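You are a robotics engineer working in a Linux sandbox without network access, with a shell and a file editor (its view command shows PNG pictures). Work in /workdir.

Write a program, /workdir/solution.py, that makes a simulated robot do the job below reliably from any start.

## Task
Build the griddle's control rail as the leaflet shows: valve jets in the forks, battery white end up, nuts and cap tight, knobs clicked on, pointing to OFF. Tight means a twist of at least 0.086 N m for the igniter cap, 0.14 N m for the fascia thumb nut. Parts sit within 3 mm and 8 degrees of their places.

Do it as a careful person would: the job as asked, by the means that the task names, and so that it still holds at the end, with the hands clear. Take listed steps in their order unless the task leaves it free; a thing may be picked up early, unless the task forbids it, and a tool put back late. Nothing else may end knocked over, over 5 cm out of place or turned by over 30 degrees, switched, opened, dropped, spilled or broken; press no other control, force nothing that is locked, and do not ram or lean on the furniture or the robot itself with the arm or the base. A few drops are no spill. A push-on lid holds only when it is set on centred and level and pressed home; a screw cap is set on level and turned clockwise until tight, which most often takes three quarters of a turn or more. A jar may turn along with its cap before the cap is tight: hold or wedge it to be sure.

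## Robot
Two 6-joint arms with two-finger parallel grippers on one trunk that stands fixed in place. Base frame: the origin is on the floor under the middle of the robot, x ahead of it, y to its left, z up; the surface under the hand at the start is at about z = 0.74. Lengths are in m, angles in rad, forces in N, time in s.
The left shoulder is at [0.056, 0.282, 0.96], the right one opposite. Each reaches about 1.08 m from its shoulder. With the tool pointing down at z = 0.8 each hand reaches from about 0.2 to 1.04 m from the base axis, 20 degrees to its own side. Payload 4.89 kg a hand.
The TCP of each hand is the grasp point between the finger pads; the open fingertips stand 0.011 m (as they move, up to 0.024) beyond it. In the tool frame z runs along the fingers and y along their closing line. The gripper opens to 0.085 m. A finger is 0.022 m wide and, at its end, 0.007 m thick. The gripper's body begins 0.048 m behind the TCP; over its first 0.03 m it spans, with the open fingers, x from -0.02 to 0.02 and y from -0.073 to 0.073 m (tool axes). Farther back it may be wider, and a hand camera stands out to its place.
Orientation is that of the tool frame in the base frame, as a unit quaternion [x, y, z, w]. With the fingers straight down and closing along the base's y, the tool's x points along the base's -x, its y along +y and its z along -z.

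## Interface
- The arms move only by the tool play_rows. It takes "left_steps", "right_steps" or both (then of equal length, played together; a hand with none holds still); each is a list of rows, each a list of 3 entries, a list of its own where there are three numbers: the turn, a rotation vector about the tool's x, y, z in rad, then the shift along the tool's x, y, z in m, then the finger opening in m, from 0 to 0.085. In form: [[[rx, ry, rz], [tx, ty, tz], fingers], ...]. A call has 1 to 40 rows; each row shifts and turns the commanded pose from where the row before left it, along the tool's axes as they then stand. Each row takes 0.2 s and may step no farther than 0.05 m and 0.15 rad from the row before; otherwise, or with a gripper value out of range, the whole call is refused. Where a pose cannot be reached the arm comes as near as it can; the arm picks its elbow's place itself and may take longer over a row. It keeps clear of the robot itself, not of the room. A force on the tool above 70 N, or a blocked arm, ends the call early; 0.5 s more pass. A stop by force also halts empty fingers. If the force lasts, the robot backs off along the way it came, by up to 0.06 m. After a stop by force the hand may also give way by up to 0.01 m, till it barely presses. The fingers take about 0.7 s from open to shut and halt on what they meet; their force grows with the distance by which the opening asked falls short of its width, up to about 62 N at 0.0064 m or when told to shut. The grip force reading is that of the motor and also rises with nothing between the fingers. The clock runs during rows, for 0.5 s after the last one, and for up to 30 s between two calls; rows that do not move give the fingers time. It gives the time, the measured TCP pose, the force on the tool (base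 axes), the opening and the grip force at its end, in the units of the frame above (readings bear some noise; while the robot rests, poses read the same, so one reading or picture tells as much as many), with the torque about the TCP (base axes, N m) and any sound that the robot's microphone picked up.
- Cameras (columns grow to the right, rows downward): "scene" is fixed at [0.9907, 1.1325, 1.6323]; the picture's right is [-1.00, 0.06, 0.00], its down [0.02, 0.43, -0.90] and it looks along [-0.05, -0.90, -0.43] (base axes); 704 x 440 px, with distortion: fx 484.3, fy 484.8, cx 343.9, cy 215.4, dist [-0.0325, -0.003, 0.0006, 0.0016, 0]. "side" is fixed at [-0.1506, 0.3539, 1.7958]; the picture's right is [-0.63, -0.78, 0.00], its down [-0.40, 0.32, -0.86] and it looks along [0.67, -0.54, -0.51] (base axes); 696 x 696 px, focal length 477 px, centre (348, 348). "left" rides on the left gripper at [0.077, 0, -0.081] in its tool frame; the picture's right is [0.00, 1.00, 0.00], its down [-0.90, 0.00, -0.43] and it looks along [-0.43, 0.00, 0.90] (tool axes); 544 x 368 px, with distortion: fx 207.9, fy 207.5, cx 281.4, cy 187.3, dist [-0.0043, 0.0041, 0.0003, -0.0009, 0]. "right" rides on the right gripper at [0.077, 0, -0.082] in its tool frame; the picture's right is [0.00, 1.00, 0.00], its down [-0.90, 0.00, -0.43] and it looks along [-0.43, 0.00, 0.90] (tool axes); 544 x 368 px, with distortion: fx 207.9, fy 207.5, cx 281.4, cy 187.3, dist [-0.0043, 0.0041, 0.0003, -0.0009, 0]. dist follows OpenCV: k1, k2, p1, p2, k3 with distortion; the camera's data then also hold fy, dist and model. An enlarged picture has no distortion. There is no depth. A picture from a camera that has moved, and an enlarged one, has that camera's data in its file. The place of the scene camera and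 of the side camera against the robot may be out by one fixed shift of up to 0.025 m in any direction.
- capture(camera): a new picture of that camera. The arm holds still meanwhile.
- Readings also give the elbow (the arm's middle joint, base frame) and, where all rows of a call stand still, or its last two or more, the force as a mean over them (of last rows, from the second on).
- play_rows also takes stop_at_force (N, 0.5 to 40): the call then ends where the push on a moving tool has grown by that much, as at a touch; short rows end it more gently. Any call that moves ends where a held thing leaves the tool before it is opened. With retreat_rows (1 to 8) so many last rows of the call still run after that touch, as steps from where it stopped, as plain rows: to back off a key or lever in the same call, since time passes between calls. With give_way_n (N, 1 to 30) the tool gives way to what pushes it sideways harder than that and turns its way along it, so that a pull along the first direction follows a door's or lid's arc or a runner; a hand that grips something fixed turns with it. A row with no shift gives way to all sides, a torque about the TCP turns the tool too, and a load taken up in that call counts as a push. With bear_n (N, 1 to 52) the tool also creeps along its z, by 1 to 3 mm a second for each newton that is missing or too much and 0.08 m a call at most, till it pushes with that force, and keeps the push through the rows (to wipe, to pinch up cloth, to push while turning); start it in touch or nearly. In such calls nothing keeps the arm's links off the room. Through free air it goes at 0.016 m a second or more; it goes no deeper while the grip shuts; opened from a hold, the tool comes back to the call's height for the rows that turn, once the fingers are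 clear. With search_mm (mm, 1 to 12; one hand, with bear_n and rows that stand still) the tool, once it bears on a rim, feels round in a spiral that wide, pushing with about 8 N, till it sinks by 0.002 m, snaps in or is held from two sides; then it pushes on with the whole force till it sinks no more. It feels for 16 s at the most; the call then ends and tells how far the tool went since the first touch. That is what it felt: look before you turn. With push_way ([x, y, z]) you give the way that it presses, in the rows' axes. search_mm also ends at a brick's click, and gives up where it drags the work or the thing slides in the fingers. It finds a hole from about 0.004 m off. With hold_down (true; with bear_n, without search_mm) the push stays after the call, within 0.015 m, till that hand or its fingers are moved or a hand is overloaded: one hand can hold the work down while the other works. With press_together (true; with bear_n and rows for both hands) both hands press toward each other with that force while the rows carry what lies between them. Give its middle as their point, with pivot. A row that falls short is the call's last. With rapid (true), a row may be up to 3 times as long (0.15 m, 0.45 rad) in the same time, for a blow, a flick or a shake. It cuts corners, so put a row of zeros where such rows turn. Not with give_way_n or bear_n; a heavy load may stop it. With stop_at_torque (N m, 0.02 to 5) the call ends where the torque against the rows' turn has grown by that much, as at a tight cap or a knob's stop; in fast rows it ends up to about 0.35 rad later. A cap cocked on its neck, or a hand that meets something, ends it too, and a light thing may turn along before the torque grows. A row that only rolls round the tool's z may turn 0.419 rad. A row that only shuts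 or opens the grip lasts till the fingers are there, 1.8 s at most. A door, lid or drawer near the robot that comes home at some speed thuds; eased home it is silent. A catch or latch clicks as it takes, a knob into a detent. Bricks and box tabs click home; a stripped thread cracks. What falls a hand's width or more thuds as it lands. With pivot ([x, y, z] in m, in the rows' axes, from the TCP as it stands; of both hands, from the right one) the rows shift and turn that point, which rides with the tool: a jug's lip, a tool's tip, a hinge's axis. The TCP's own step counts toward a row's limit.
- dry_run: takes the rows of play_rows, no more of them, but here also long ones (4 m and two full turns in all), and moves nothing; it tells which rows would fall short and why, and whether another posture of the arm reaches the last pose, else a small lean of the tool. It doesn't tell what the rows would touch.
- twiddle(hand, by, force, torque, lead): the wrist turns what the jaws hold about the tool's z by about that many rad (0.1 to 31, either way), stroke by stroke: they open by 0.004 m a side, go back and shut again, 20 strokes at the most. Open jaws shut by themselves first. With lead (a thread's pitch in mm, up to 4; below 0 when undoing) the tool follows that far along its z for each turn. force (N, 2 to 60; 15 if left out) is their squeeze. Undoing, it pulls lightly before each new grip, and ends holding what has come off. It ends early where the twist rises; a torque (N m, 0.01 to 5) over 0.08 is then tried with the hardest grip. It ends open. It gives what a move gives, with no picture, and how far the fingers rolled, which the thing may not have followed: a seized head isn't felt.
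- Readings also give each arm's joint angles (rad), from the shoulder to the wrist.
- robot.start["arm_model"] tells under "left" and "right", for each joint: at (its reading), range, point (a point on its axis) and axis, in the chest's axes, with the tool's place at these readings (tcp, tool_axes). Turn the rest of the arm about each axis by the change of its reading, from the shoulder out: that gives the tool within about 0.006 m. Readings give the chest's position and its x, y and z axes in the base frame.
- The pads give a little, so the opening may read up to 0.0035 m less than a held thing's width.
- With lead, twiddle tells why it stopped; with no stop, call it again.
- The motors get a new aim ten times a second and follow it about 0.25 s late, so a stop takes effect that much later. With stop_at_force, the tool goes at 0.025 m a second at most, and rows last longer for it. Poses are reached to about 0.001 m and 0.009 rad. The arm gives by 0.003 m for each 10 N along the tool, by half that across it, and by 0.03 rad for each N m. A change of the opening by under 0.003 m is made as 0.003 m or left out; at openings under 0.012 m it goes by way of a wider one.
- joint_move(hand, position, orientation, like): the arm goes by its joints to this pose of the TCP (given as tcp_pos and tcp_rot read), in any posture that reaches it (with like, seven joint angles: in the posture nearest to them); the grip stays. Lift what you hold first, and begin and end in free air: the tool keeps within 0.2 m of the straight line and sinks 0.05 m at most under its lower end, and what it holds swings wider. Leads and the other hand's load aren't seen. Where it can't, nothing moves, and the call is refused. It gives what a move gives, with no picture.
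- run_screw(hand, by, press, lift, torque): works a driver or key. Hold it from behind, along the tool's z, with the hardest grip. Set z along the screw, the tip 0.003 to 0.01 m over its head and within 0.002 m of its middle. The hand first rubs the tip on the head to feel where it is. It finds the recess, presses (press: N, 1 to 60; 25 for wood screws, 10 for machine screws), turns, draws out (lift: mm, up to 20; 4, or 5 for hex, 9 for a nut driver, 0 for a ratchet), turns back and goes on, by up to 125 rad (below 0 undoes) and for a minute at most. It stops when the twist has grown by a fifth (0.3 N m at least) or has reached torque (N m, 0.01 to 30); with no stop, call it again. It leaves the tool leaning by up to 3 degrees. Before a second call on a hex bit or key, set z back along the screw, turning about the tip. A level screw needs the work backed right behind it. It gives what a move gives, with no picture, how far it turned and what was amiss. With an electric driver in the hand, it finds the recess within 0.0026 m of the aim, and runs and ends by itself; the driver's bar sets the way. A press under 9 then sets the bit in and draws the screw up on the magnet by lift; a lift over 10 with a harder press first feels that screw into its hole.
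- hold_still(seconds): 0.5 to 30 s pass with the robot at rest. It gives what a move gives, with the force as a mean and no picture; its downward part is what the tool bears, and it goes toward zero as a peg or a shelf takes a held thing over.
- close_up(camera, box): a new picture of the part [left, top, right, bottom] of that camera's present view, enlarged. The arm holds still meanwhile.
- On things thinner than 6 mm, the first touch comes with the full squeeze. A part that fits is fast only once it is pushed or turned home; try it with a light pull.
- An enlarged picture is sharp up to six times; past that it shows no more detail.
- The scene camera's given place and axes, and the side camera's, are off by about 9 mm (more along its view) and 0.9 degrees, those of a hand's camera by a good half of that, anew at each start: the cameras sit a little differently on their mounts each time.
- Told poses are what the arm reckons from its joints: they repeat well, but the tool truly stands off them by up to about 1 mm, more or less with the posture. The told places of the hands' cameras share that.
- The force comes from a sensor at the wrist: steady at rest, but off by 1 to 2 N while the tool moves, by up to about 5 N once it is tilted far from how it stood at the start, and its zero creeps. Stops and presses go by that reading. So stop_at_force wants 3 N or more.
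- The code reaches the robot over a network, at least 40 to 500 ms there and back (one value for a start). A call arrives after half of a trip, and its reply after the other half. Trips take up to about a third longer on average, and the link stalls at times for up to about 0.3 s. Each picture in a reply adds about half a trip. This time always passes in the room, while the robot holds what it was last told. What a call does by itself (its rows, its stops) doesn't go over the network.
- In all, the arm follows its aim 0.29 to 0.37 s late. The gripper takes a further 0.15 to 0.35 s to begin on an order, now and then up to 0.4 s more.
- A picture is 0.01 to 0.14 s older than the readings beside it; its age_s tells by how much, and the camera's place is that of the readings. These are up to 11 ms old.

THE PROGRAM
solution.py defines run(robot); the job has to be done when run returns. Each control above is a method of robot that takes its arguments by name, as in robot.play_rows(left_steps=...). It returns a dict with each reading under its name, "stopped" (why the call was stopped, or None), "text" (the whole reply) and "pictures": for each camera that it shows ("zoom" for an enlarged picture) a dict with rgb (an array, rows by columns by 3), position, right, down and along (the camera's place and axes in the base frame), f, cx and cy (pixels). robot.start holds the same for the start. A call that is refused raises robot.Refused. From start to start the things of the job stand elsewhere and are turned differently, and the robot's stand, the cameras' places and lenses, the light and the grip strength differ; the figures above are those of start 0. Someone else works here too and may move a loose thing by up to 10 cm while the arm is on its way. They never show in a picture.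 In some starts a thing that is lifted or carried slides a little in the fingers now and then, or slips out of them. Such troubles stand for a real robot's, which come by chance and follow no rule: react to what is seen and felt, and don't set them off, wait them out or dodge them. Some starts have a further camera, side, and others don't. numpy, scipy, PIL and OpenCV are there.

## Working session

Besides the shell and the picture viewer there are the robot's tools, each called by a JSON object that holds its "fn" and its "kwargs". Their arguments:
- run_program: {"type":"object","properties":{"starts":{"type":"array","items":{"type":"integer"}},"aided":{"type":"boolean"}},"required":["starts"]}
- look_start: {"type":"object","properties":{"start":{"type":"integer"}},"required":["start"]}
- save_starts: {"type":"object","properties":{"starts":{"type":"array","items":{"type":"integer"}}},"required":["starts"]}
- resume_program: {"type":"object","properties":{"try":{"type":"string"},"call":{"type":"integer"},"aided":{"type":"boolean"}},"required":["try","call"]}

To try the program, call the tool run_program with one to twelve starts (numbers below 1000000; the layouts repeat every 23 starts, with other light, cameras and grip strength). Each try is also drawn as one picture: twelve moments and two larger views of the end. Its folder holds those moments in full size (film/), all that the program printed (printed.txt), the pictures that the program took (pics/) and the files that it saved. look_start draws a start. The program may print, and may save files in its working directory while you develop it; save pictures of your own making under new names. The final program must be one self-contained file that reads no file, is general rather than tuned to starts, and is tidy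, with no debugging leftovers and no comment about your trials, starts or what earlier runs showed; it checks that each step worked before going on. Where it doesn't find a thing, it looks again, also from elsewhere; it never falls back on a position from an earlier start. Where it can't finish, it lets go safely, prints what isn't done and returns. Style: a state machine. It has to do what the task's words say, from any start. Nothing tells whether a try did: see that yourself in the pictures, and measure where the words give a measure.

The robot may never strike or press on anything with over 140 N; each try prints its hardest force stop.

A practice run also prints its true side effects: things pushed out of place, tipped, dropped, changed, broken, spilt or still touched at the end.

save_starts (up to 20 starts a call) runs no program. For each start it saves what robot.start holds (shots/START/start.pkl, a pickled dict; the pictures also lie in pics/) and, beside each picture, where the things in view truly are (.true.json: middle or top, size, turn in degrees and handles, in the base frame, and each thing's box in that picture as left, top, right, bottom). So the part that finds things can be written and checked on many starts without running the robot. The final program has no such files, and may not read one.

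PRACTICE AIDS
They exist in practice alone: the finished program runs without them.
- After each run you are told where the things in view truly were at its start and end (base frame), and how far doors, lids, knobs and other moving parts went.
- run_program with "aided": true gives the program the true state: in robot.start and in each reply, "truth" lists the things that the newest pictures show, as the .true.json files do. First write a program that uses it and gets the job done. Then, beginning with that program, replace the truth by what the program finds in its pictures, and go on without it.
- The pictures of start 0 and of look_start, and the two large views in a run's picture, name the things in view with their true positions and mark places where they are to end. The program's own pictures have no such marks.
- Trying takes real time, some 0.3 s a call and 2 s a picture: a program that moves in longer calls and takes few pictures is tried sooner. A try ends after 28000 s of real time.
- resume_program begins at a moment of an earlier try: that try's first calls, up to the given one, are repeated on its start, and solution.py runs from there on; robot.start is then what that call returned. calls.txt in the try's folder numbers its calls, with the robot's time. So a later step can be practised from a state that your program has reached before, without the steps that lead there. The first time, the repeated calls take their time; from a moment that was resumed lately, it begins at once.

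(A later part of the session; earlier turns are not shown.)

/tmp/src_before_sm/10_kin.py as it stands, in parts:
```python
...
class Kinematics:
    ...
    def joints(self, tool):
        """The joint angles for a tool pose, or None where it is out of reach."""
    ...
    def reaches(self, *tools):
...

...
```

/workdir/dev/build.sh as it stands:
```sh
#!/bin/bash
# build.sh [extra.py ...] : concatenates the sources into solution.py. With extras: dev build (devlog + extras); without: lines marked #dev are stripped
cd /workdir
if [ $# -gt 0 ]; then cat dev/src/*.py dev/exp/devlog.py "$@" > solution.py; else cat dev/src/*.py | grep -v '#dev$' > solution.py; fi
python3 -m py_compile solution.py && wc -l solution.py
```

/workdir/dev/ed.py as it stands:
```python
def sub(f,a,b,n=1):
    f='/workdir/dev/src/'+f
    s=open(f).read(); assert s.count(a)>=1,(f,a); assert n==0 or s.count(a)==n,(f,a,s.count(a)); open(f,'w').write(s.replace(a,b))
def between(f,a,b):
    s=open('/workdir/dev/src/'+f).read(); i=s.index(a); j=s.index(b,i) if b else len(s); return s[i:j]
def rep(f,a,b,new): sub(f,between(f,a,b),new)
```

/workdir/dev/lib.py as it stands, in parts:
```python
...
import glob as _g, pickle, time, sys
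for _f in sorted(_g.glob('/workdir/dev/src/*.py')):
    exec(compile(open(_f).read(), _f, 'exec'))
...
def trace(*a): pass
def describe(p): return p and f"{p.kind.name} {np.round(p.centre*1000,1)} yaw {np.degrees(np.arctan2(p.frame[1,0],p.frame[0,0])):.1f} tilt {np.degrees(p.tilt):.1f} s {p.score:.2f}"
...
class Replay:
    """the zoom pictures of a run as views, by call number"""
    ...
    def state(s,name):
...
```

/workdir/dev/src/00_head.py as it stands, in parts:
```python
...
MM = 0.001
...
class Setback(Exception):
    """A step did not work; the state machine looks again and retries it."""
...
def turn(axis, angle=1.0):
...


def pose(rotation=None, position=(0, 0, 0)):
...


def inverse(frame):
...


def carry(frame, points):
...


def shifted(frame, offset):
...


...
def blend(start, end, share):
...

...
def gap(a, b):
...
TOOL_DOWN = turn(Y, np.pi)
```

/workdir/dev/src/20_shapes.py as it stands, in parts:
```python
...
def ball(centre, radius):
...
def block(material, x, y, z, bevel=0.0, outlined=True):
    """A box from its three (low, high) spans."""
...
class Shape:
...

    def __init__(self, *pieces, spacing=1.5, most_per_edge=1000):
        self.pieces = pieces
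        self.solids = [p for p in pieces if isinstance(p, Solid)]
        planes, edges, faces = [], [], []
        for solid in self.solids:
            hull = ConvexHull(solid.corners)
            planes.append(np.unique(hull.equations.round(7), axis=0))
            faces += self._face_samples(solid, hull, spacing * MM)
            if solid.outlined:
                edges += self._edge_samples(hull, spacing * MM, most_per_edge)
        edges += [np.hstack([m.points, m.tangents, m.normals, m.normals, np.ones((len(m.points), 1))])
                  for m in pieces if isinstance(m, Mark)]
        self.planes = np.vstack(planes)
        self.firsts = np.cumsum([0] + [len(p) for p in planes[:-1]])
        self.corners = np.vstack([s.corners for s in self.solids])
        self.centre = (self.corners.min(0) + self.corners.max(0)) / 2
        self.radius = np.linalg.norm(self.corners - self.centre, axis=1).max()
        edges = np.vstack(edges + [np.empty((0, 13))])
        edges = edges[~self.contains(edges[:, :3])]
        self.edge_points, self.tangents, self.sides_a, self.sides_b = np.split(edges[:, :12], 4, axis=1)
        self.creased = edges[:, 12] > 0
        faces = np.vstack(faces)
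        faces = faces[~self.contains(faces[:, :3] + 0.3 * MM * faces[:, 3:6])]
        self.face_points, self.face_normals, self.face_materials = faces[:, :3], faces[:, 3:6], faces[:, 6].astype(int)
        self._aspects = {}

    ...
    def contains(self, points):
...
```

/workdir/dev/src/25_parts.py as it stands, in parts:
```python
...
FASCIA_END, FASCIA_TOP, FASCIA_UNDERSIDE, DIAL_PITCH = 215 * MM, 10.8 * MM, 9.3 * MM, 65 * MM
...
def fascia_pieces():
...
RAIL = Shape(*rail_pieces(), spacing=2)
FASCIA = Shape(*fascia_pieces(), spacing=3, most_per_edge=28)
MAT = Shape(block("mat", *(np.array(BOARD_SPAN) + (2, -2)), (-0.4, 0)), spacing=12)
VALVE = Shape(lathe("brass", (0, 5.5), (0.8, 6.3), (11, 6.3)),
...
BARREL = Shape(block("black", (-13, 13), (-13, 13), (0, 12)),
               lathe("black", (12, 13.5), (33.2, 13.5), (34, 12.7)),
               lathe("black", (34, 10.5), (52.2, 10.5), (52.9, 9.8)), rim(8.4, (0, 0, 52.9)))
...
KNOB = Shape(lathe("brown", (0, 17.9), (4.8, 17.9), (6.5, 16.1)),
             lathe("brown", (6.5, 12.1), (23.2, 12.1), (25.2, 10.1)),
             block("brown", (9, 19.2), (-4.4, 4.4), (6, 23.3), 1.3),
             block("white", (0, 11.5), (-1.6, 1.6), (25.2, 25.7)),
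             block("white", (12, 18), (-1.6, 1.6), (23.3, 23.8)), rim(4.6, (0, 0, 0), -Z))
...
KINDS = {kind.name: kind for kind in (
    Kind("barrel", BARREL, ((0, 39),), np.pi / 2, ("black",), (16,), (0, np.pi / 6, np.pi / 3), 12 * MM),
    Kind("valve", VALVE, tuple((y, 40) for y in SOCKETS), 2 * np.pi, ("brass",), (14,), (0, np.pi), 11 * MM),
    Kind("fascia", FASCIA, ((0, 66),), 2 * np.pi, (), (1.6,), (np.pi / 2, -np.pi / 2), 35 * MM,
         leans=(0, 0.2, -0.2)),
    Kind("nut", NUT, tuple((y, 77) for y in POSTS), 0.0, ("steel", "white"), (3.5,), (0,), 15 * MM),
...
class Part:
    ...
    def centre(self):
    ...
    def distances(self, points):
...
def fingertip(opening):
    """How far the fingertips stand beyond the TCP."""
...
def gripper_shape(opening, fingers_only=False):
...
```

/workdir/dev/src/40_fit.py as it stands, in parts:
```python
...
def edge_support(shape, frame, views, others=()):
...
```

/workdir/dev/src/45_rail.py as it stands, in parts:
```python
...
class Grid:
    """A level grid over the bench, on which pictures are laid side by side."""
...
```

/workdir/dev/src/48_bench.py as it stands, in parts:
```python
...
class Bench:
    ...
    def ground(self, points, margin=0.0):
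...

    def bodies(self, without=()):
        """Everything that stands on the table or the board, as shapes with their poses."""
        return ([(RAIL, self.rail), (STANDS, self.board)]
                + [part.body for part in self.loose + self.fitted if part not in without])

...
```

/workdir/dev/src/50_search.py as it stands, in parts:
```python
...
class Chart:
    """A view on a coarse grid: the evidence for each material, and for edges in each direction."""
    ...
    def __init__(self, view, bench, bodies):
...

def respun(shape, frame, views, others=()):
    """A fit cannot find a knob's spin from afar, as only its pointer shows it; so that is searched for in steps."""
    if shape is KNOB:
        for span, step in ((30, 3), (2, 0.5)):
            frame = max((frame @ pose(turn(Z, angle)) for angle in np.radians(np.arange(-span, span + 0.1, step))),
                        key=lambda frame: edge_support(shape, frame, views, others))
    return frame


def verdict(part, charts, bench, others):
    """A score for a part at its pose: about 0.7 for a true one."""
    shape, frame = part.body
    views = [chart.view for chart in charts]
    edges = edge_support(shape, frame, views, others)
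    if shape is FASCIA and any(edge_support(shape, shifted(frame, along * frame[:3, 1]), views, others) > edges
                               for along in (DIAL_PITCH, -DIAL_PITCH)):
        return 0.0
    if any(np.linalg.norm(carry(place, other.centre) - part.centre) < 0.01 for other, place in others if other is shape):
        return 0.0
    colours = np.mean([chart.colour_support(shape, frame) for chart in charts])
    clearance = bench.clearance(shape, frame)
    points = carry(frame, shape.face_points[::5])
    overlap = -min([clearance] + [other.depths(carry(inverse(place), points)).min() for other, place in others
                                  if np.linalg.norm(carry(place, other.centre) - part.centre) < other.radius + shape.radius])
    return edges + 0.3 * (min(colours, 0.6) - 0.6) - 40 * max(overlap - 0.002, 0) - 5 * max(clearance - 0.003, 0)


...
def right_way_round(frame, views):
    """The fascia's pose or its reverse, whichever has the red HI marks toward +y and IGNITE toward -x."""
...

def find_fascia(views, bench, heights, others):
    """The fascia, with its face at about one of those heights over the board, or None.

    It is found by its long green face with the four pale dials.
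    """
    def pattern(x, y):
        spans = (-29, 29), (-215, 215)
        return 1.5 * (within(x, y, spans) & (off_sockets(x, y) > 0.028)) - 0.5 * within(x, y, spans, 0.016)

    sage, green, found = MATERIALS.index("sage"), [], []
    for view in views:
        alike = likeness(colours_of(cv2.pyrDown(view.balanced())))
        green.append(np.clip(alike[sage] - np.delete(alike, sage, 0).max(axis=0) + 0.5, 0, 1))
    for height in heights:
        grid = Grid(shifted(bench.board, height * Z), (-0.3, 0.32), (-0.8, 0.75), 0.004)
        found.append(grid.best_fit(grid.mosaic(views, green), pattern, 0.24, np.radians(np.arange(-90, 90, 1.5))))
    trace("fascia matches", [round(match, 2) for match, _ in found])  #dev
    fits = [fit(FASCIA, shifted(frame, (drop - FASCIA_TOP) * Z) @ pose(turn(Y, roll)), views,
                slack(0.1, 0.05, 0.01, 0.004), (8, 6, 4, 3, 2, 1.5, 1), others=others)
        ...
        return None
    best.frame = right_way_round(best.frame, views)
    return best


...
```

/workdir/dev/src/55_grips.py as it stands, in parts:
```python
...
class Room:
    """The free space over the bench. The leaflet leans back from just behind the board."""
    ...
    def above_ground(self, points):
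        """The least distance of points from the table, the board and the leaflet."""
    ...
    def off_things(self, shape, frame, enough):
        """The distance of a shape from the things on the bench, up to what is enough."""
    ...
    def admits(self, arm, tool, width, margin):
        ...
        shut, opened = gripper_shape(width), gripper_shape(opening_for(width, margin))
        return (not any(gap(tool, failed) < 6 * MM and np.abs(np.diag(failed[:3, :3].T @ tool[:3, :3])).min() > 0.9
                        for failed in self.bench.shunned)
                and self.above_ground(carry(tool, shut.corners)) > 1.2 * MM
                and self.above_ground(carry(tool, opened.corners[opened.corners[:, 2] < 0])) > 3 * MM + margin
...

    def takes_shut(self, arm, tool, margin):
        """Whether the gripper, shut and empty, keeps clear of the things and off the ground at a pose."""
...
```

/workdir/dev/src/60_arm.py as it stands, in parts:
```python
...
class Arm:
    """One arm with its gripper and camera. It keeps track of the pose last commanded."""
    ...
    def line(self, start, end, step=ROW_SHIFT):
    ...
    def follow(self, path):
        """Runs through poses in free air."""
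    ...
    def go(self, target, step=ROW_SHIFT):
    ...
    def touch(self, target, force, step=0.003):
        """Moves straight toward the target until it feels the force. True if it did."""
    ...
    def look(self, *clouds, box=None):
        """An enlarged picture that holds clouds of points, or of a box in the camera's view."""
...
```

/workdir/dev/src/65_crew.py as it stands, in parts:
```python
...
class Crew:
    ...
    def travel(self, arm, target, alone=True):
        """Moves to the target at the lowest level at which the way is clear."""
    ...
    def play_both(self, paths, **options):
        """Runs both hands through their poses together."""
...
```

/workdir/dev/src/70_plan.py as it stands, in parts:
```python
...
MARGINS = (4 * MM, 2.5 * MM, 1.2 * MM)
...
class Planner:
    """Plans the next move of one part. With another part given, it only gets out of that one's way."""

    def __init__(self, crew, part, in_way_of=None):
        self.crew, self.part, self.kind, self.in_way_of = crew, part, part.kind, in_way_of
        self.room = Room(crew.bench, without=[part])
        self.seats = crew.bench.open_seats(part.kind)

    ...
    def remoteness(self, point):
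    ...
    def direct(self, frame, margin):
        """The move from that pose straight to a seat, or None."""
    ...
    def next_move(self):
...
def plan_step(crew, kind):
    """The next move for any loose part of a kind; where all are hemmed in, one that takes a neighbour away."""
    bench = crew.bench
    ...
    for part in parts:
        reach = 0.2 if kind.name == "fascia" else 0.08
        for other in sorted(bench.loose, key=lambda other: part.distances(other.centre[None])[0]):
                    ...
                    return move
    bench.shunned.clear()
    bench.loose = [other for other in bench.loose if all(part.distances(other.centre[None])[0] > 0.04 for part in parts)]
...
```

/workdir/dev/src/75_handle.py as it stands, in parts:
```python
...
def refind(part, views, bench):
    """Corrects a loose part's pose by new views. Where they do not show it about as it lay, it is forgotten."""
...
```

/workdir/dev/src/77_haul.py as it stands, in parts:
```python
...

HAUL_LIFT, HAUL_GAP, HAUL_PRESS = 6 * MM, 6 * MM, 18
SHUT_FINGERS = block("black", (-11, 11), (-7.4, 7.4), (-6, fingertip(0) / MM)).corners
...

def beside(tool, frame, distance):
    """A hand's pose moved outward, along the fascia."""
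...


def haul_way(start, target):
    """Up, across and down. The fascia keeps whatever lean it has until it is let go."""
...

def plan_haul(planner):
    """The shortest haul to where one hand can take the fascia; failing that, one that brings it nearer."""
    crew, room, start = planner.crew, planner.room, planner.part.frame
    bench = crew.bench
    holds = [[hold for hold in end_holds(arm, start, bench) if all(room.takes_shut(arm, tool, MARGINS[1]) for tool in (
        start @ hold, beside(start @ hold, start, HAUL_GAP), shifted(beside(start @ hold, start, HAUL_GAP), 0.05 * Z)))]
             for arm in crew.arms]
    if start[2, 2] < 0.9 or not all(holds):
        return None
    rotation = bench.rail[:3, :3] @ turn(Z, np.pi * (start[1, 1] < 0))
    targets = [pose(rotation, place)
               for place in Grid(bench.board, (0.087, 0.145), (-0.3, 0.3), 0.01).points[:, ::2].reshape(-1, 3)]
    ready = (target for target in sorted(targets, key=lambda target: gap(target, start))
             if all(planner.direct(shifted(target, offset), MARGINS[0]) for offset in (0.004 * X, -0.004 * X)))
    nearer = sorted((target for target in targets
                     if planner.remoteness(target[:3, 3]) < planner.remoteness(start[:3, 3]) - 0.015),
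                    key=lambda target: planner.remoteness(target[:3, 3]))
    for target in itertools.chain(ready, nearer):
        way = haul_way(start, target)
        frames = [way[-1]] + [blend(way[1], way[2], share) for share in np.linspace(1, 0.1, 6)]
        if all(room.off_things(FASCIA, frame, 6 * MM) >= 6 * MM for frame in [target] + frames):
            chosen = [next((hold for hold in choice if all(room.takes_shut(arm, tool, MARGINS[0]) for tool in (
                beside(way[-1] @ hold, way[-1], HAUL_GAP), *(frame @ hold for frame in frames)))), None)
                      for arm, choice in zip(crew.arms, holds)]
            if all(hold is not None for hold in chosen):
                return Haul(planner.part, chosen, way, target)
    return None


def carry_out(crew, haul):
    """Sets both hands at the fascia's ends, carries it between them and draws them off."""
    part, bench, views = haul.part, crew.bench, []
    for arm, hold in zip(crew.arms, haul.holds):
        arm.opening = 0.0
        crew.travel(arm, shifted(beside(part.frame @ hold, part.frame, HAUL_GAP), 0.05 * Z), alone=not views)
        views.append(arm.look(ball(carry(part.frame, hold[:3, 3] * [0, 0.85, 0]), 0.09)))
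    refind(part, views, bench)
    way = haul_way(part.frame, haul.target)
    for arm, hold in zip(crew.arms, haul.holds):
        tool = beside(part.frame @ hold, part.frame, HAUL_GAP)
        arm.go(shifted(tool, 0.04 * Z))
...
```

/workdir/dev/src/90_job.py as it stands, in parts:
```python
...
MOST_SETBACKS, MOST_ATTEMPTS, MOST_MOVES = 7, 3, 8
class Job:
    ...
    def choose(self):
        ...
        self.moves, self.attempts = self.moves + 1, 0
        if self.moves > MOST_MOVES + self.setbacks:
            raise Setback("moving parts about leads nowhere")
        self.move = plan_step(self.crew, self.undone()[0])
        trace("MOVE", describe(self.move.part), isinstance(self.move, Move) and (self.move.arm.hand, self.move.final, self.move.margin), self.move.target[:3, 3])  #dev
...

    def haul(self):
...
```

```bash
cd /workdir/dev && cat > /tmp/e.py <<'E'
import sys; sys.path.insert(0,'/workdir/dev')
from ed import *
# hollow ends
sub('20_shapes.py','''    def __init__(self, *pieces, spacing=1.5, most_per_edge=1000):
''','''    def __init__(self, *pieces, spacing=1.5, most_per_edge=1000, hollow=None):
''')
sub('20_shapes.py','''        edges = edges[~self.contains(edges[:, :3])]
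''','''        edges = edges[~(self.contains(edges[:, :3]) | (hollow.contains(edges[:, :3]) if hollow else False))]
''')
sub('25_parts.py','''FASCIA = Shape(*fascia_pieces(), spacing=3, most_per_edge=28)
''','''FASCIA = Shape(*fascia_pieces(), spacing=3, most_per_edge=28,
               hollow=Shape(block("other", (-27, 27), (-216, 216), (-1, 9)), spacing=20))
''')
# spin search
rep('50_search.py','def respun(','def verdict(','''def respun(shape, frame, views, others=()):
    """Only a knob's pointer and the corners of the barrel's foot show their spin, so it is searched for in steps."""
    for span, step in {KNOB: ((30, 3), (2, 0.5)), BARREL: ((45, 3), (2, 0.5))}.get(shape, ()):
        frame = max((frame @ pose(turn(Z, angle)) for angle in np.radians(np.arange(-span, span + 0.1, step))),
                    key=lambda frame: edge_support(shape, frame, views, others))
    return frame


''')
sub('50_search.py','''def find_fascia(views''','''def rested(frame, bench):
    """The fascia's pose with all four of its corners on the ground, if they nearly are."""
    corners = carry(frame, FASCIA.corners[np.abs(FASCIA.corners[:, 2]) < MM])
    feet = np.column_stack([corners[:, :2], bench.ground(corners, -2 * MM)])
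    if np.abs(feet - corners).max() > 5 * MM:
        return frame
    rotation = Rotation.align_vectors(feet - feet.mean(axis=0), corners - corners.mean(axis=0))[0].as_matrix()
    return pose(rotation, feet.mean(axis=0)) @ pose(None, -corners.mean(axis=0)) @ frame


def find_fascia(views''')
sub('50_search.py','''    best.frame = right_way_round(best.frame, views)
''','''    best.frame = rested(right_way_round(best.frame, views), bench)
''')
# haul
rep('77_haul.py','HAUL_LIFT, HAUL_GAP','def beside(','''HAUL_LIFT, HAUL_GAP, HAUL_GIVE, HAUL_PRESS = 6 * MM, 6 * MM, 12 * MM, 18
SHUT_FINGERS = block("black", (-11, 11), (-7.4, 7.4), (-6, fingertip(0) / MM)).corners


@dataclass
class Haul:
    """Each hand's pose in the fascia's frame, and the fascia's pose at the end."""
    part: Part
    holds: list
    target: np.ndarray


def at_end(hold, frame, bench):
    """A pose in the fascia's frame, shifted till the shut fingertips meet its end just off the ground.

    None if they would not reach well below its face.
    """
    end = np.sign(hold[1, 3])
    for _ in range(3):
        corners = carry(frame @ hold, SHUT_FINGERS)
        hold = shifted(hold, (1.2 * MM - np.min(corners[:, 2] - bench.ground(corners, 3 * MM))) * Z)
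        corners = carry(hold, SHUT_FINGERS) - FASCIA_UNDERSIDE * Z
        inner = corners[np.argsort(end * corners[:, 1])[:4]]
        cut = np.array([a + (b - a) * a[2] / (a[2] - b[2]) for a in inner for b in inner if a[2] < 0 < b[2]])
        if not len(cut):
            return None
        middle = (cut[:, 0].min() + cut[:, 0].max()) / 2
        hold = shifted(hold, (0.05 * frame[2, 0] - middle, end * FASCIA_END - cut[0, 1], 0))
    return hold if inner[:, 2].min() < -1.5 * MM else None


def end_holds(arm, frame, bench):
    """The poses, in the fascia's frame, at which a hand can press on the end on its side; the most upright first."""
    facing = np.sign(frame[1, 1])
    end = facing * arm.side
    attitudes = sorted(itertools.product(np.arange(0, 1, 0.12), (0.08, 0.33), np.arange(4)),
                       key=lambda angles: angles[0] + angles[1] + 0.1 * (angles[2] % 2))
    holds = (at_end(pose(turn(X, -end * outward) @ turn(Y, -facing * forward) @ turn(Z, azimuth * np.pi / 2) @ TOOL_DOWN,
                         (0, end * FASCIA_END, 0.02)), frame, bench) for forward, outward, azimuth in attitudes)
    return [hold for hold in holds if hold is not None]


''')
rep('77_haul.py','def plan_haul(',None,'''def plan_haul(planner):
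    """The shortest haul to where one hand can take the fascia; failing that, one that brings it nearer."""
    crew, room, start = planner.crew, planner.room, planner.part.frame
    bench = crew.bench

    def bears(arm, hold, frame, margin):
        return (room.takes_shut(arm, frame @ hold, margin)
                and arm.kinematics.reaches(beside(frame @ hold, frame, -HAUL_GIVE)))

    def comes(arm, hold, frame, margin):
        tool = beside(frame @ hold, frame, HAUL_GAP)
        return room.takes_shut(arm, tool, margin) and room.takes_shut(arm, shifted(tool, 0.05 * Z), margin)

    holds = [[hold for hold in end_holds(arm, start, bench) if not bench.shuns(start @ hold)
              and bears(arm, hold, start, MARGINS[1]) and comes(arm, hold, start, MARGINS[1])] for arm in crew.arms]
    if start[2, 2] < 0.9 or not all(holds):
        return None
    rotation = bench.rail[:3, :3] @ turn(Z, np.pi * (start[1, 1] < 0))
    targets = [pose(rotation, place)
               for place in Grid(bench.board, (0.087, 0.145), (-0.3, 0.3), 0.01).points[:, ::2].reshape(-1, 3)]
    ready = (target for target in sorted(targets, key=lambda target: gap(target, start))
             if all(planner.direct(shifted(target, offset), MARGINS[0]) for offset in (0.004 * X, -0.004 * X)))
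    nearer = sorted((target for target in targets
                     if planner.remoteness(target[:3, 3]) < planner.remoteness(start[:3, 3]) - 0.015),
                    key=lambda target: planner.remoteness(target[:3, 3]))
    for target in itertools.chain(ready, nearer):
        _, lifted, across, end = haul_way(start, target)
        frames = [end] + [blend(lifted, across, share) for share in np.linspace(1, 0, 6)]
        if all(room.off_things(FASCIA, frame, 6 * MM) >= 6 * MM for frame in [target] + frames[:-1]):
            chosen = [next((hold for hold in choice if comes(arm, hold, end, MARGINS[0])
                            and all(bears(arm, hold, frame, MARGINS[0]) for frame in frames)), None)
                      for arm, choice in zip(crew.arms, holds)]
            if all(hold is not None for hold in chosen):
                return Haul(planner.part, chosen, target)
    return None


def flank(crew, haul):
    """Looks at the fascia's ends and sets a hand down beside each. Returns the holds as they now are."""
    part, bench, views = haul.part, crew.bench, []
    for arm, hold in zip(crew.arms, haul.holds):
        arm.opening = 0.0
        crew.travel(arm, shifted(beside(part.frame @ hold, part.frame, HAUL_GAP), 0.05 * Z), alone=not views)
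        views.append(arm.look(ball(carry(part.frame, hold[:3, 3] * [0, 0.85, 0]), 0.09)))
    refind(part, views, bench)
    holds = [at_end(hold, part.frame, bench) for hold in haul.holds]
    if any(hold is None for hold in holds):
        raise Setback("the fingers would pass over the fascia's end")
    for arm, hold in zip(crew.arms, holds):
        tool = beside(part.frame @ hold, part.frame, HAUL_GAP)
        arm.go(shifted(tool, 0.04 * Z))
        if arm.touch(shifted(tool, 0.002 * Z), 6, step=0.005):
            bench.shunned.append(part.frame @ hold)
            raise Setback("the fingers met something beside the fascia")
        arm.follow([tool])
    return holds


def carry_out(crew, haul):
    """Presses the fascia between both hands, carries it and draws the hands off."""
    part, bench, (left, right) = haul.part, crew.bench, crew.arms
    tools = [part.frame @ hold for hold in flank(crew, haul)]
    way = haul_way(part.frame, haul.target)
    frames = [way[0]] + [frame for start, end in zip(way, way[1:]) for frame in left.line(start, end, 0.005)]
    stretches = [[way[0]] * 7] + [frames[first:first + Arm.MOST_ROWS + 1]
                                  for first in range(0, len(frames) - 1, Arm.MOST_ROWS)]
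    crew.play_both([arm.line(arm.aim, tool, 1) * 2 for arm, tool in zip(crew.arms, tools)])
    bench.loose.remove(part)
    for since, *ahead in stretches:
        crew.play_both([[frame @ inverse(since) @ arm.aim for frame in ahead] for arm in crew.arms],
                       bear_n=HAUL_PRESS, press_together=True)
        trace("span", 1000 * (gap(left.tool, right.tool) - gap(*tools)))  #dev
        if gap(left.tool, right.tool) < gap(*tools) - HAUL_GIVE:
            bench.shunned += tools
            raise Setback("the fascia slipped from between the hands")
    crew.play_both([[beside(arm.aim, way[-1], share * 0.012) for share in (0.3, 0.6, 1, 1)] for arm in crew.arms])
    crew.play_both([[shifted(arm.aim, share * 0.06 * Z) for share in (0.3, 0.6, 1)] for arm in crew.arms])
    part.frame = haul.target
    bench.loose.append(part)
''')
sub('55_grips.py','''        return (not any(gap(tool, failed) < 6 * MM and np.abs(np.diag(failed[:3, :3].T @ tool[:3, :3])).min() > 0.9
                        for failed in self.bench.shunned)
                and self''','''        return (not self.bench.shuns(tool)
                and self''')
sub('48_bench.py','''    def bodies(self, without=()):''','''    def shuns(self, tool):
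        return any(gap(tool, failed) < 6 * MM and np.abs(np.diag(failed[:3, :3].T @ tool[:3, :3])).min() > 0.9
                   for failed in self.shunned)

    def bodies(self, without=()):''')
# neighbours
sub('70_plan.py','''    def __init__(self, crew, part, in_way_of=None):
        self.crew, self.part, self.kind, self.in_way_of = crew, part, part.kind, in_way_of
        self.room = Room(crew.bench, without=[part])
''','''    def __init__(self, crew, part, in_way_of=None, ignored=()):
        self.crew, self.part, self.kind, self.in_way_of = crew, part, part.kind, in_way_of
        self.room = Room(crew.bench, without=[part, *ignored])
''')
rep('70_plan.py','''        reach = 0.2 if kind.name''','''    bench.shunned.clear()''','''        distances = {other: part.distances(other.centre[None])[0] for other in bench.loose
                     if other is not part and other.kind.name != "fascia"}
        near = sorted((other for other in distances if distances[other] < (0.2 if kind.name == "fascia" else 0.08)),
                      key=distances.get)
        for count, other in enumerate(near, 1):
            if Planner(crew, part, ignored=near[:count]).next_move():
                if move := Planner(crew, other, in_way_of=part).next_move():
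                    return move
''')
sub('90_job.py','''        if self.moves > MOST_MOVES + self.setbacks:
            raise''','''        if self.moves > MOST_MOVES + self.setbacks:
            self.moves = 0
            raise''')
E
python3 /tmp/e.py && head -30 _m.py && nproc && cat > _u.py <<'E'
from lib import *
for run,st in (('023_start19','state5'),('020_start4','state5'),('020_start6','state5')):
    r=Replay(run); b=r.state(st); crew=r.crew
    f=[p for p in b.loose if p.kind.name=='fascia'][0]; print(describe(f)); f.frame=rested(f.frame,b); print(describe(f))
    h=plan_step(crew,KINDS['fascia']); print(h.target[:3,3], type(h))
    for arm,hold in zip(crew.arms,h.holds):
        t=f.frame@hold; print(arm.hand,t[:3,3]*1000,'z',t[:3,2],'x',t[:3,0], arm.kinematics.joints(t))
        c=carry(t,SHUT_FINGERS); c=c[np.argsort(c[:,2])[:2]]; print(carry(inverse(f.frame),c).ravel()*1000)
    n=next(int(l[1:l.index(']')]) for l in r.log if 'refound fascia' in l)
    vs=[r(k) for k in list(r.shots) if k<=n][-2:]
    refind(f,vs,b); print(describe(f), verdict(f,[Chart(v,b,b.bodies([f])) for v in vs],b,b.bodies([f])), [at_end(x,f.frame,b) is not None for x in h.holds])
E
python3 _u.py
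```

```text
exec(open('lib.py').read())
exec(open('_j.py').read().split("if __name__")[0].split("\n",1)[1])
def snap(*a): pass
NAMES={'gas valve':'valve','igniter barrel':'barrel','control fascia':'fascia','fascia thumb nut':'nut','igniter battery':'battery','igniter cap':'cap','burner knob':'knob'}
RAILS={2:(.795,-.115),4:(.795,-.115),6:(.795,-.115),9:(0.845,-0.115),11:(0.795,-0.015),13:(0.845,-0.015),15:(0.845,-0.065),20:(0.845,-0.015)}
class FakeRobot: pass
def synth(n):
    T=truth(n); r=FakeRobot(); r.start=pickle.load(open(f'/workdir/shots/{n}/start.pkl','rb')); crew=Crew(r)
    b=[t for t in T if 'board' in t['name']]; rr=[t for t in T if t['name']=='gas rail']
    xy=(rr[0]['centre'][0],rr[0]['centre'][1]-0.013) if rr else (b[0]['centre'][0]-0.015,b[0]['centre'][1]) if b else RAILS[n]
    bench=crew.bench=Bench.__new__(Bench); bench.rail=pose(None,(*xy,0.752)); bench.table_span=[(-216,208),(-660,532)]; bench.loose=[]; bench.fitted=[]
    for t in T:
        if t['name'] in NAMES:
            k=KINDS[NAMES[t['name']]]; R=turn(Z,np.radians(t['yaw']+90))
            if k.name=='fascia': R=turn(Y,np.radians(t['tilt']))@R
            elif t['tilt']>60: R=R@turn(X if k.name=='valve' else Y,np.radians(t['tilt']))
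            f=pose(R,np.array(t['centre'])-R@k.shape.centre)
            if k.name!='fascia': f=shifted(f,-bench.clearance(k.shape,f)*Z)
            bench.loose.append(Part(k,f))
    return crew
if __name__=='__main__':
  for n in map(int,sys.argv[1:]):
    crew=synth(n); bench=crew.bench
    for k in('barrel','valve'):
        bench.loose=[p for p in bench.loose if p.kind.name!=k]; bench.fitted+=[Part(KINDS[k],s) for s in bench.open_seats(KINDS[k])]
    f=[p for p in bench.loose if p.kind.name=='fascia'][0]; out=f'{n} {np.round(bench.local(f.frame[:3,3])[:2]*1000)}'
    for step in range(5):
        t=time.time(); pl=Planner(crew,f); m=next(filter(None,(pl.direct(f.frame,g) for g in MARGINS)),None)
        if m: out+=f' | direct {m.arm.hand} lean {np.degrees(lean_of(f.frame@m.grip.tool)):.0f}'; break
        h=plan_haul(pl)
2
fascia [1011.1 -242.6  750.7] yaw -0.8 tilt 10.2 s 0.00
fascia [1011.2 -242.6  751. ] yaw -0.7 tilt 11.9 s 0.00Traceback (most recent call last):
  File "/workdir/dev/_u.py", line 5, in <module>
    h=plan_step(crew,KINDS['fascia']); print(h.target[:3,3], type(h))
  File "/workdir/dev/src/70_plan.py", line 183, in plan_step
    raise Setback(f"there is no way to take a {kind.name}" if parts else f"no loose {kind.name} is known")
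lib.Setback: there is no way to take a fascia
```

```bash
cd /workdir/dev && cat > _v.py <<'E'
from lib import *
r=Replay('023_start19'); b=r.state('state5'); crew=r.crew
f=[p for p in b.loose if p.kind.name=='fascia'][0]; f.frame=rested(f.frame,b); start=f.frame
pl=Planner(crew,f); room=pl.room
for arm in crew.arms:
    hs=end_holds(arm,start,b); print(arm.hand,len(hs))
    for h in hs:
        t=start@h; o=beside(t,start,HAUL_GAP)
        if t[0,2]>0.15: print('  ',t[:3,2].round(2),t[:3,0].round(1),t[:3,3].round(4),'reach',arm.kinematics.reaches(t),'in',arm.kinematics.reaches(beside(t,start,-HAUL_GIVE)),'lift',arm.kinematics.reaches(shifted(beside(t,start,-HAUL_GIVE),0.018*Z)),'up',arm.kinematics.reaches(shifted(o,.05*Z)),'shut',room.takes_shut(arm,t,MARGINS[1]),room.takes_shut(arm,o,MARGINS[1]), round(room.above_ground(carry(t,gripper_shape(0).corners)),4))
E
python3 _v.py
```

```text
left 16
   [ 0.15 -0.08 -0.99] [-1.  -0.  -0.2] [ 1.0069 -0.0184  0.779 ] reach False in False lift False up False shut False False 0.0013
   [ 0.15 -0.08 -0.99] [1.  0.  0.2] [ 1.0069 -0.0184  0.779 ] reach False in False lift False up False shut False False 0.0013
   [ 0.15 -0.08 -0.99] [ 0.  -1.   0.1] [ 1.0044 -0.0148  0.7787] reach False in False lift False up False shut False False 0.0014
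   [ 0.15 -0.08 -0.99] [-0.   1.  -0.1] [ 1.0044 -0.0148  0.7787] reach False in False lift False up False shut False False 0.0014
   [ 0.27 -0.07 -0.96] [-1.  -0.  -0.3] [ 1.0057 -0.0183  0.7796] reach False in False lift False up False shut False False 0.0013
   [ 0.27 -0.07 -0.96] [1.  0.  0.3] [ 1.0057 -0.0183  0.7796] reach False in False lift False up False shut False False 0.0013
   [ 0.38 -0.07 -0.92] [-0.9 -0.  -0.4] [ 1.0037 -0.0183  0.7799] reach False in False lift False up False shut False False 0.0012
   [ 0.38 -0.07 -0.92] [0.9 0.  0.4] [ 1.0037 -0.0183  0.7799] reach False in False lift False up False shut False False 0.0012
right 16
   [ 0.15  0.07 -0.99] [-1.   0.  -0.2] [ 1.0014 -0.4667  0.779 ] reach True in True lift True up True shut True True 0.0013
   [ 0.15  0.07 -0.99] [ 1.  -0.   0.2] [ 1.0014 -0.4667  0.779 ] reach True in True lift True up True shut True True 0.0013
   [ 0.15  0.07 -0.99] [-0.  -1.  -0.1] [ 0.9988 -0.4702  0.7787] reach True in True lift True up True shut True True 0.0014
   [ 0.15  0.07 -0.99] [0.  1.  0.1] [ 0.9988 -0.4702  0.7787] reach True in True lift True up True shut True True 0.0014
   [ 0.27  0.07 -0.96] [-1.   0.  -0.3] [ 1.0002 -0.4667  0.7796] reach True in True lift True up True shut True True 0.0013
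   [ 0.27  0.07 -0.96] [ 1.  -0.   0.3] [ 1.0002 -0.4667  0.7796] reach True in True lift True up True shut True True 0.0013
   [ 0.38  0.06 -0.92] [-0.9  0.1 -0.4] [ 0.9981 -0.4667  0.7799] reach True in True lift True up True shut True True 0.0012
   [ 0.38  0.06 -0.92] [ 0.9 -0.1  0.4] [ 0.9981 -0.4667  0.7799] reach True in False lift False up True shut True True 0.0012
```

```bash
cd /workdir/dev && cat > /tmp/e.py <<'E'
import sys; sys.path.insert(0,'/workdir/dev')
from ed import *
sub('77_haul.py','''        cut = np.array([a + (b - a) * a[2] / (a[2] - b[2]) for a in inner for b in inner if a[2] < 0 < b[2]])
        if not len(cut):
            return None
''','''        cut = np.array([inner[inner[:, 2].argmin()]]
                       + [a + (b - a) * a[2] / (a[2] - b[2]) for a in inner for b in inner if a[2] < 0 < b[2]])
''')
sub('77_haul.py','end * FASCIA_END - cut[0, 1], 0))','end * FASCIA_END - cut[-1, 1], 0))')
E
python3 /tmp/e.py; python3 _v.py | grep -v "reach False" | head -30; python3 _u.py
```

```text
left 32
   [ 0.59 -0.06 -0.8 ] [-0.8 -0.  -0.6] [ 0.9989 -0.0184  0.7793] reach True in False lift False up True shut False False 0.0012
   [ 0.59 -0.06 -0.8 ] [0.8 0.  0.6] [ 0.9989 -0.0184  0.7793] reach True in False lift False up True shut True True 0.0012
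   [ 0.59 -0.06 -0.8 ] [ 0.  -1.   0.1] [ 0.9961 -0.0149  0.7775] reach True in False lift True up True shut True True 0.0013
   [ 0.59 -0.06 -0.8 ] [-0.   1.  -0.1] [ 0.9961 -0.0149  0.7775] reach True in False lift True up True shut True True 0.0013
   [ 0.68 -0.05 -0.73] [-0.7 -0.1 -0.7] [ 0.9966 -0.0185  0.7785] reach True in True lift True up True shut False False 0.0012
   [ 0.68 -0.05 -0.73] [0.7 0.1 0.7] [ 0.9966 -0.0185  0.7785] reach True in True lift True up True shut True True 0.0012
   [ 0.68 -0.05 -0.73] [ 0.  -1.   0.1] [ 0.9938 -0.015   0.7763] reach True in True lift True up True shut True True 0.0013
   [ 0.68 -0.05 -0.73] [-0.   1.  -0.1] [ 0.9938 -0.015   0.7763] reach True in True lift True up True shut True True 0.0013
right 32
   [ 0.15  0.07 -0.99] [-1.   0.  -0.2] [ 1.0014 -0.4667  0.779 ] reach True in True lift True up True shut True True 0.0013
   [ 0.15  0.07 -0.99] [ 1.  -0.   0.2] [ 1.0014 -0.4667  0.779 ] reach True in True lift True up True shut True True 0.0013
   [ 0.15  0.07 -0.99] [-0.  -1.  -0.1] [ 0.9988 -0.4702  0.7787] reach True in True lift True up True shut True True 0.0014
   [ 0.15  0.07 -0.99] [0.  1.  0.1] [ 0.9988 -0.4702  0.7787] reach True in True lift True up True shut True True 0.0014
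   [ 0.27  0.07 -0.96] [-1.   0.  -0.3] [ 1.0002 -0.4667  0.7796] reach True in True lift True up True shut True True 0.0013
   [ 0.27  0.07 -0.96] [ 1.  -0.   0.3] [ 1.0002 -0.4667  0.7796] reach True in True lift True up True shut True True 0.0013
   [ 0.27  0.07 -0.96] [-0.  -1.  -0.1] [ 0.9972 -0.4702  0.7789] reach True in True lift True up True shut True True 0.0013
   [ 0.27  0.07 -0.96] [0.  1.  0.1] [ 0.9972 -0.4702  0.7789] reach True in True lift True up True shut True True 0.0013
   [ 0.38  0.06 -0.92] [-0.9  0.1 -0.4] [ 0.9981 -0.4667  0.7799] reach True in True lift True up True shut True True 0.0012
   [ 0.38  0.06 -0.92] [ 0.9 -0.1  0.4] [ 0.9981 -0.4667  0.7799] reach True in False lift False up True shut True True 0.0012
   [ 0.38  0.06 -0.92] [-0.  -1.  -0.1] [ 0.9951 -0.4701  0.7788] reach True in True lift True up True shut True True 0.0013
   [ 0.38  0.06 -0.92] [0.  1.  0.1] [ 0.9951 -0.4701  0.7788] reach True in True lift True up True shut True True 0.0013
   [ 0.49  0.05 -0.87] [-0.9  0.1 -0.5] [ 0.9958 -0.4666  0.7798] reach True in True lift True up True shut True True 0.0012
   [ 0.49  0.05 -0.87] [-0.  -1.  -0.1] [ 0.9928 -0.47    0.7783] reach True in True lift True up True shut True True 0.0013
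   [ 0.49  0.05 -0.87] [0.  1.  0.1] [ 0.9928 -0.47    0.7783] reach True in True lift True up True shut True True 0.0013
   [ 0.59  0.05 -0.8 ] [-0.8  0.1 -0.6] [ 0.9934 -0.4665  0.7793] reach True in True lift True up True shut True True 0.0012
   [ 0.59  0.05 -0.8 ] [-0.  -1.  -0.1] [ 0.9905 -0.4699  0.7775] reach True in True lift True up True shut True True 0.0013
   [ 0.59  0.05 -0.8 ] [0.  1.  0.1] [ 0.9905 -0.4699  0.7775] reach True in True lift True up True shut True True 0.0013
   [ 0.68  0.04 -0.73] [-0.7  0.1 -0.7] [ 0.991  -0.4664  0.7785] reach True in True lift True up True shut True True 0.0012
   [ 0.68  0.04 -0.73] [-0.  -1.  -0.1] [ 0.9882 -0.4697  0.7763] reach True in True lift True up True shut True True 0.0013
fascia [1011.1 -242.6  750.7] yaw -0.8 tilt 10.2 s 0.00
fascia [1011.2 -242.6  751. ] yaw -0.7 tilt 11.9 s 0.00
[ 0.9422 -0.1426  0.7517] <class 'lib.Haul'>
left [996.5721 -18.4538 778.5036] z [ 0.6834 -0.0543 -0.728 ] x [0.73   0.0565 0.6811] [ 0.3513  1.4632  0.414   2.6138  1.7561 -2.8269]
[ -9.2979 229.5356   5.41    -9.2979 214.783    6.5927]
right [1001.3613 -466.7158  778.9728] z [ 0.1537  0.0729 -0.9854] x [-0.9877  0.0403 -0.1511] [-0.2194  1.3107  0.4274  1.8735  1.4661 -0.1774]
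[ -14.5082 -229.4568    4.4267  -14.5082 -214.7041    5.6094]
fascia [1010.7 -242.8  750.8] yaw -0.5 tilt 12.1 s 0.00 0.8470824624709625 [True, True]
fascia [960.9 -76.4 752.2] yaw -178.0 tilt 10.8 s 0.00
fascia [961.  -76.4 751.6] yaw -178.0 tilt 11.9 s 0.00
[ 0.9236 -0.0738  0.7524] <class 'lib.Haul'>
left [944.7395 147.2489 778.7275] z [ 0.0357 -0.0764 -0.9964] x [0.9981 0.0536 0.0316] [ 0.1348  1.3322  0.3547  1.7324  1.4998 -2.9526]
[  18.8472 -229.3973    3.6848   -2.5222 -229.8152    8.8975]
right [ 960.2801 -300.6731  778.7275] z [ 0.0303  0.0787 -0.9964] x [-0.9994 -0.0157 -0.0316] [-0.0375  1.2547  0.5089  1.791   1.4909 -0.0536]
[ 18.8464 229.3973   3.6852  -2.5231 229.8153   8.8979]
fascia [960.4 -76.  752.6] yaw -177.9 tilt 11.9 s 0.00 0.7363491674209852 [True, True]
fascia [ 959.8 -138.4  753.6] yaw -179.7 tilt 10.9 s 0.00
fascia [ 959.9 -138.4  753. ] yaw -179.7 tilt 11.9 s 0.00
[ 0.9343 -0.1333  0.7537] <class 'lib.Haul'>
left [951.5711  85.7793 780.9373] z [ 0.1527 -0.074  -0.9855] x [0.988  0.0333 0.1506] [ 0.2068  1.3441  0.3613  1.8709  1.5297 -2.9034]
[  14.5448 -229.4558    4.4145   14.5448 -214.7031    5.5973]
right [ 952.5509 -362.5042  780.0627] z [ 0.0325  0.0778 -0.9964] x [-0.9994  0.0137 -0.0316] [-0.1081  1.1958  0.6249  1.8445  1.4899 -0.0948]
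[ 18.8546 229.3972   3.6828  -2.5148 229.8151   8.8956]
fascia [ 959.3 -139.3  753.4] yaw -179.9 tilt 12.0 s 0.00 0.8366479262297363 [True, True]
```

```bash
cd /workdir/dev && sed -i 's/bench.loose=\[\]; bench.fitted=\[\]$/bench.loose=[]; bench.fitted=[]; bench.shunned=[]; bench.board=bench.rail/' _m.py && (OMP_NUM_THREADS=1 python3 _n.py 0 1 2 3 4 5 6 7 8 9 10 11 > /tmp/a.txt 2>&1 & OMP_NUM_THREADS=1 python3 _n.py 12 13 14 15 16 17 18 19 20 21 22 > /tmp/b.txt 2>&1; wait); cat /tmp/a.txt /tmp/b.txt | cut -c1-260
```

```text
0: barL valL valL valL> valR valL> valR fasR(11,11) nutR> nutR nutL batR capR knoR knoR knoR knoR | 4s worst 2s
1: barL valL valL valR valL> valR HAUL fasL(11,11) nutL nutR batR capR knoR knoR knoR> knoL knoR> knoL | 4s worst 2s
2: barR valL valL valR valL> valR fasR(11,11) nutR nutL batR capR knoR knoR knoR knoR | 1s worst 0s
3: barL valL> valR valL valL valL>(33,45) valL HAUL fasR(11,11) nutL> nutR nutL batR capR>(45,45) capR>(47,45) capR knoL knoR knoR knoR | 4s worst 2s
4: barL> barR valL valL valR valL> valR HAUL fasR(11,11) nutR! nutR batR capR knoR knoR knoR knoR | 3s worst 1s
5: barL valL valL valL valR fasL(11,11) nutL nutL>(30,60) nutR batR capR knoL knoR knoR knoR> knoL | 1s worst 0s
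6: barR valL valR valL! valL>(15,15) valR HAUL fasR(11,11) nutR nutR batR capR knoR knoR knoR knoR | 1s worst 0s
7: barR valL valL valL> valR valR fasR(11,11) nutR> nutR nutR batR capR knoR knoR knoR knoR | 2s worst 1s
8: barR valL> valR valR valL valL! fasR(11,11) nutR nutR batR capL>(45,45) capR>(47,45) capR knoR knoR knoR knoR | 19s worst 18s
9: barR valL! valL>(15,15) valR valL> valR valR HAUL fasR(11,11) nutR nutR> nutL batR capR knoR knoR knoR knoR> knoL | 1s worst 0s
10: barL> barR valR valR valL valL fasR(11,11) nutR nutR batR capR knoR knoR knoR knoR | 1s worst 0s
11: barL valR valL! valL valL HAUL fasR(11,11) nutL nutR batL>(45,45) batR capR knoR knoR knoR knoR> knoL | 1s worst 0s
12: barL valL valL valL! valR HAUL fasL(11,11) nutL> nutR nutL batR>(45,45) batR capL>(45,45) capR>(47,45) capL knoL knoR knoR knoR> knoL | 8s worst 2s
13: barL valR valL valL! valL>(15,15) valR HAUL fasL nutL nutR batR capR knoR knoR knoR> knoL knoR> knoL | 4s worst 2s
14: barL valL> valR valL valL valL HAUL fasL(11,11) nutL nutL>(30,30)! nutR>(30,60) nutR batL capR>(45,45) capL knoL knoR knoR knoR>(49,43) knoR>(2,15) knoL | 10s worst 8s
15: barL> barR valL! valL valL> valR valL>(15,15) valR HAUL fasL(11,11) nutL nutR batR>(30,60) batR capR knoR knoR knoR> knoL knoR> knoL | 3s worst 1s
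16: barL valL valR valL valL>(45,45) valR fasR(11,11) nutL nutR batR capR>(45,45) capR>(47,45) capR knoR knoR knoR knoR | 2s worst 2s
17: barL> barR valL valL valR valL> valR fasR(11,11) nutR nutR batR capR>(45,45) capR knoR knoR knoR knoR>(49,43) knoR(17,0) | 1s worst 0s
18: barL> barR valL valL> valR valR valL> valR HAUL fasR(11,11) nutR> nutR nutR> nutL batR capR knoR knoR knoR knoR> knoL | 2s worst 1s
19: barR valL valL> valR valR valL>(15,15) valR HAUL fasR(11,11) nutR nutR> nutL batR capR knoR knoR knoR knoR | 3s worst 1s
20: barL valL valL! valL> valR valL> valR knoR>(15,15) HAUL fasL nutL nutR batR capR knoR knoR knoR> knoL knoR> knoL | 6s worst 4s
21: barL> barR valL> valR valL! valR valL> valR HAUL fasR(11,11) nutR nutR> nutL batR>(45,45) batR capR knoR knoR knoR knoR> knoL | 1s worst 0s
22: barL valL valL valL> valR valL> valR HAUL fasL(11,11) nutR nutL> nutL>(30,60) nutL batR capR>(45,45) capL>(47,45) capR knoR knoR knoR> knoL knoR> knoL | 9s worst 4s
```

```bash
cd /workdir && dev/build.sh dev/exp/none.py
```

```text
2676 solution.py
```

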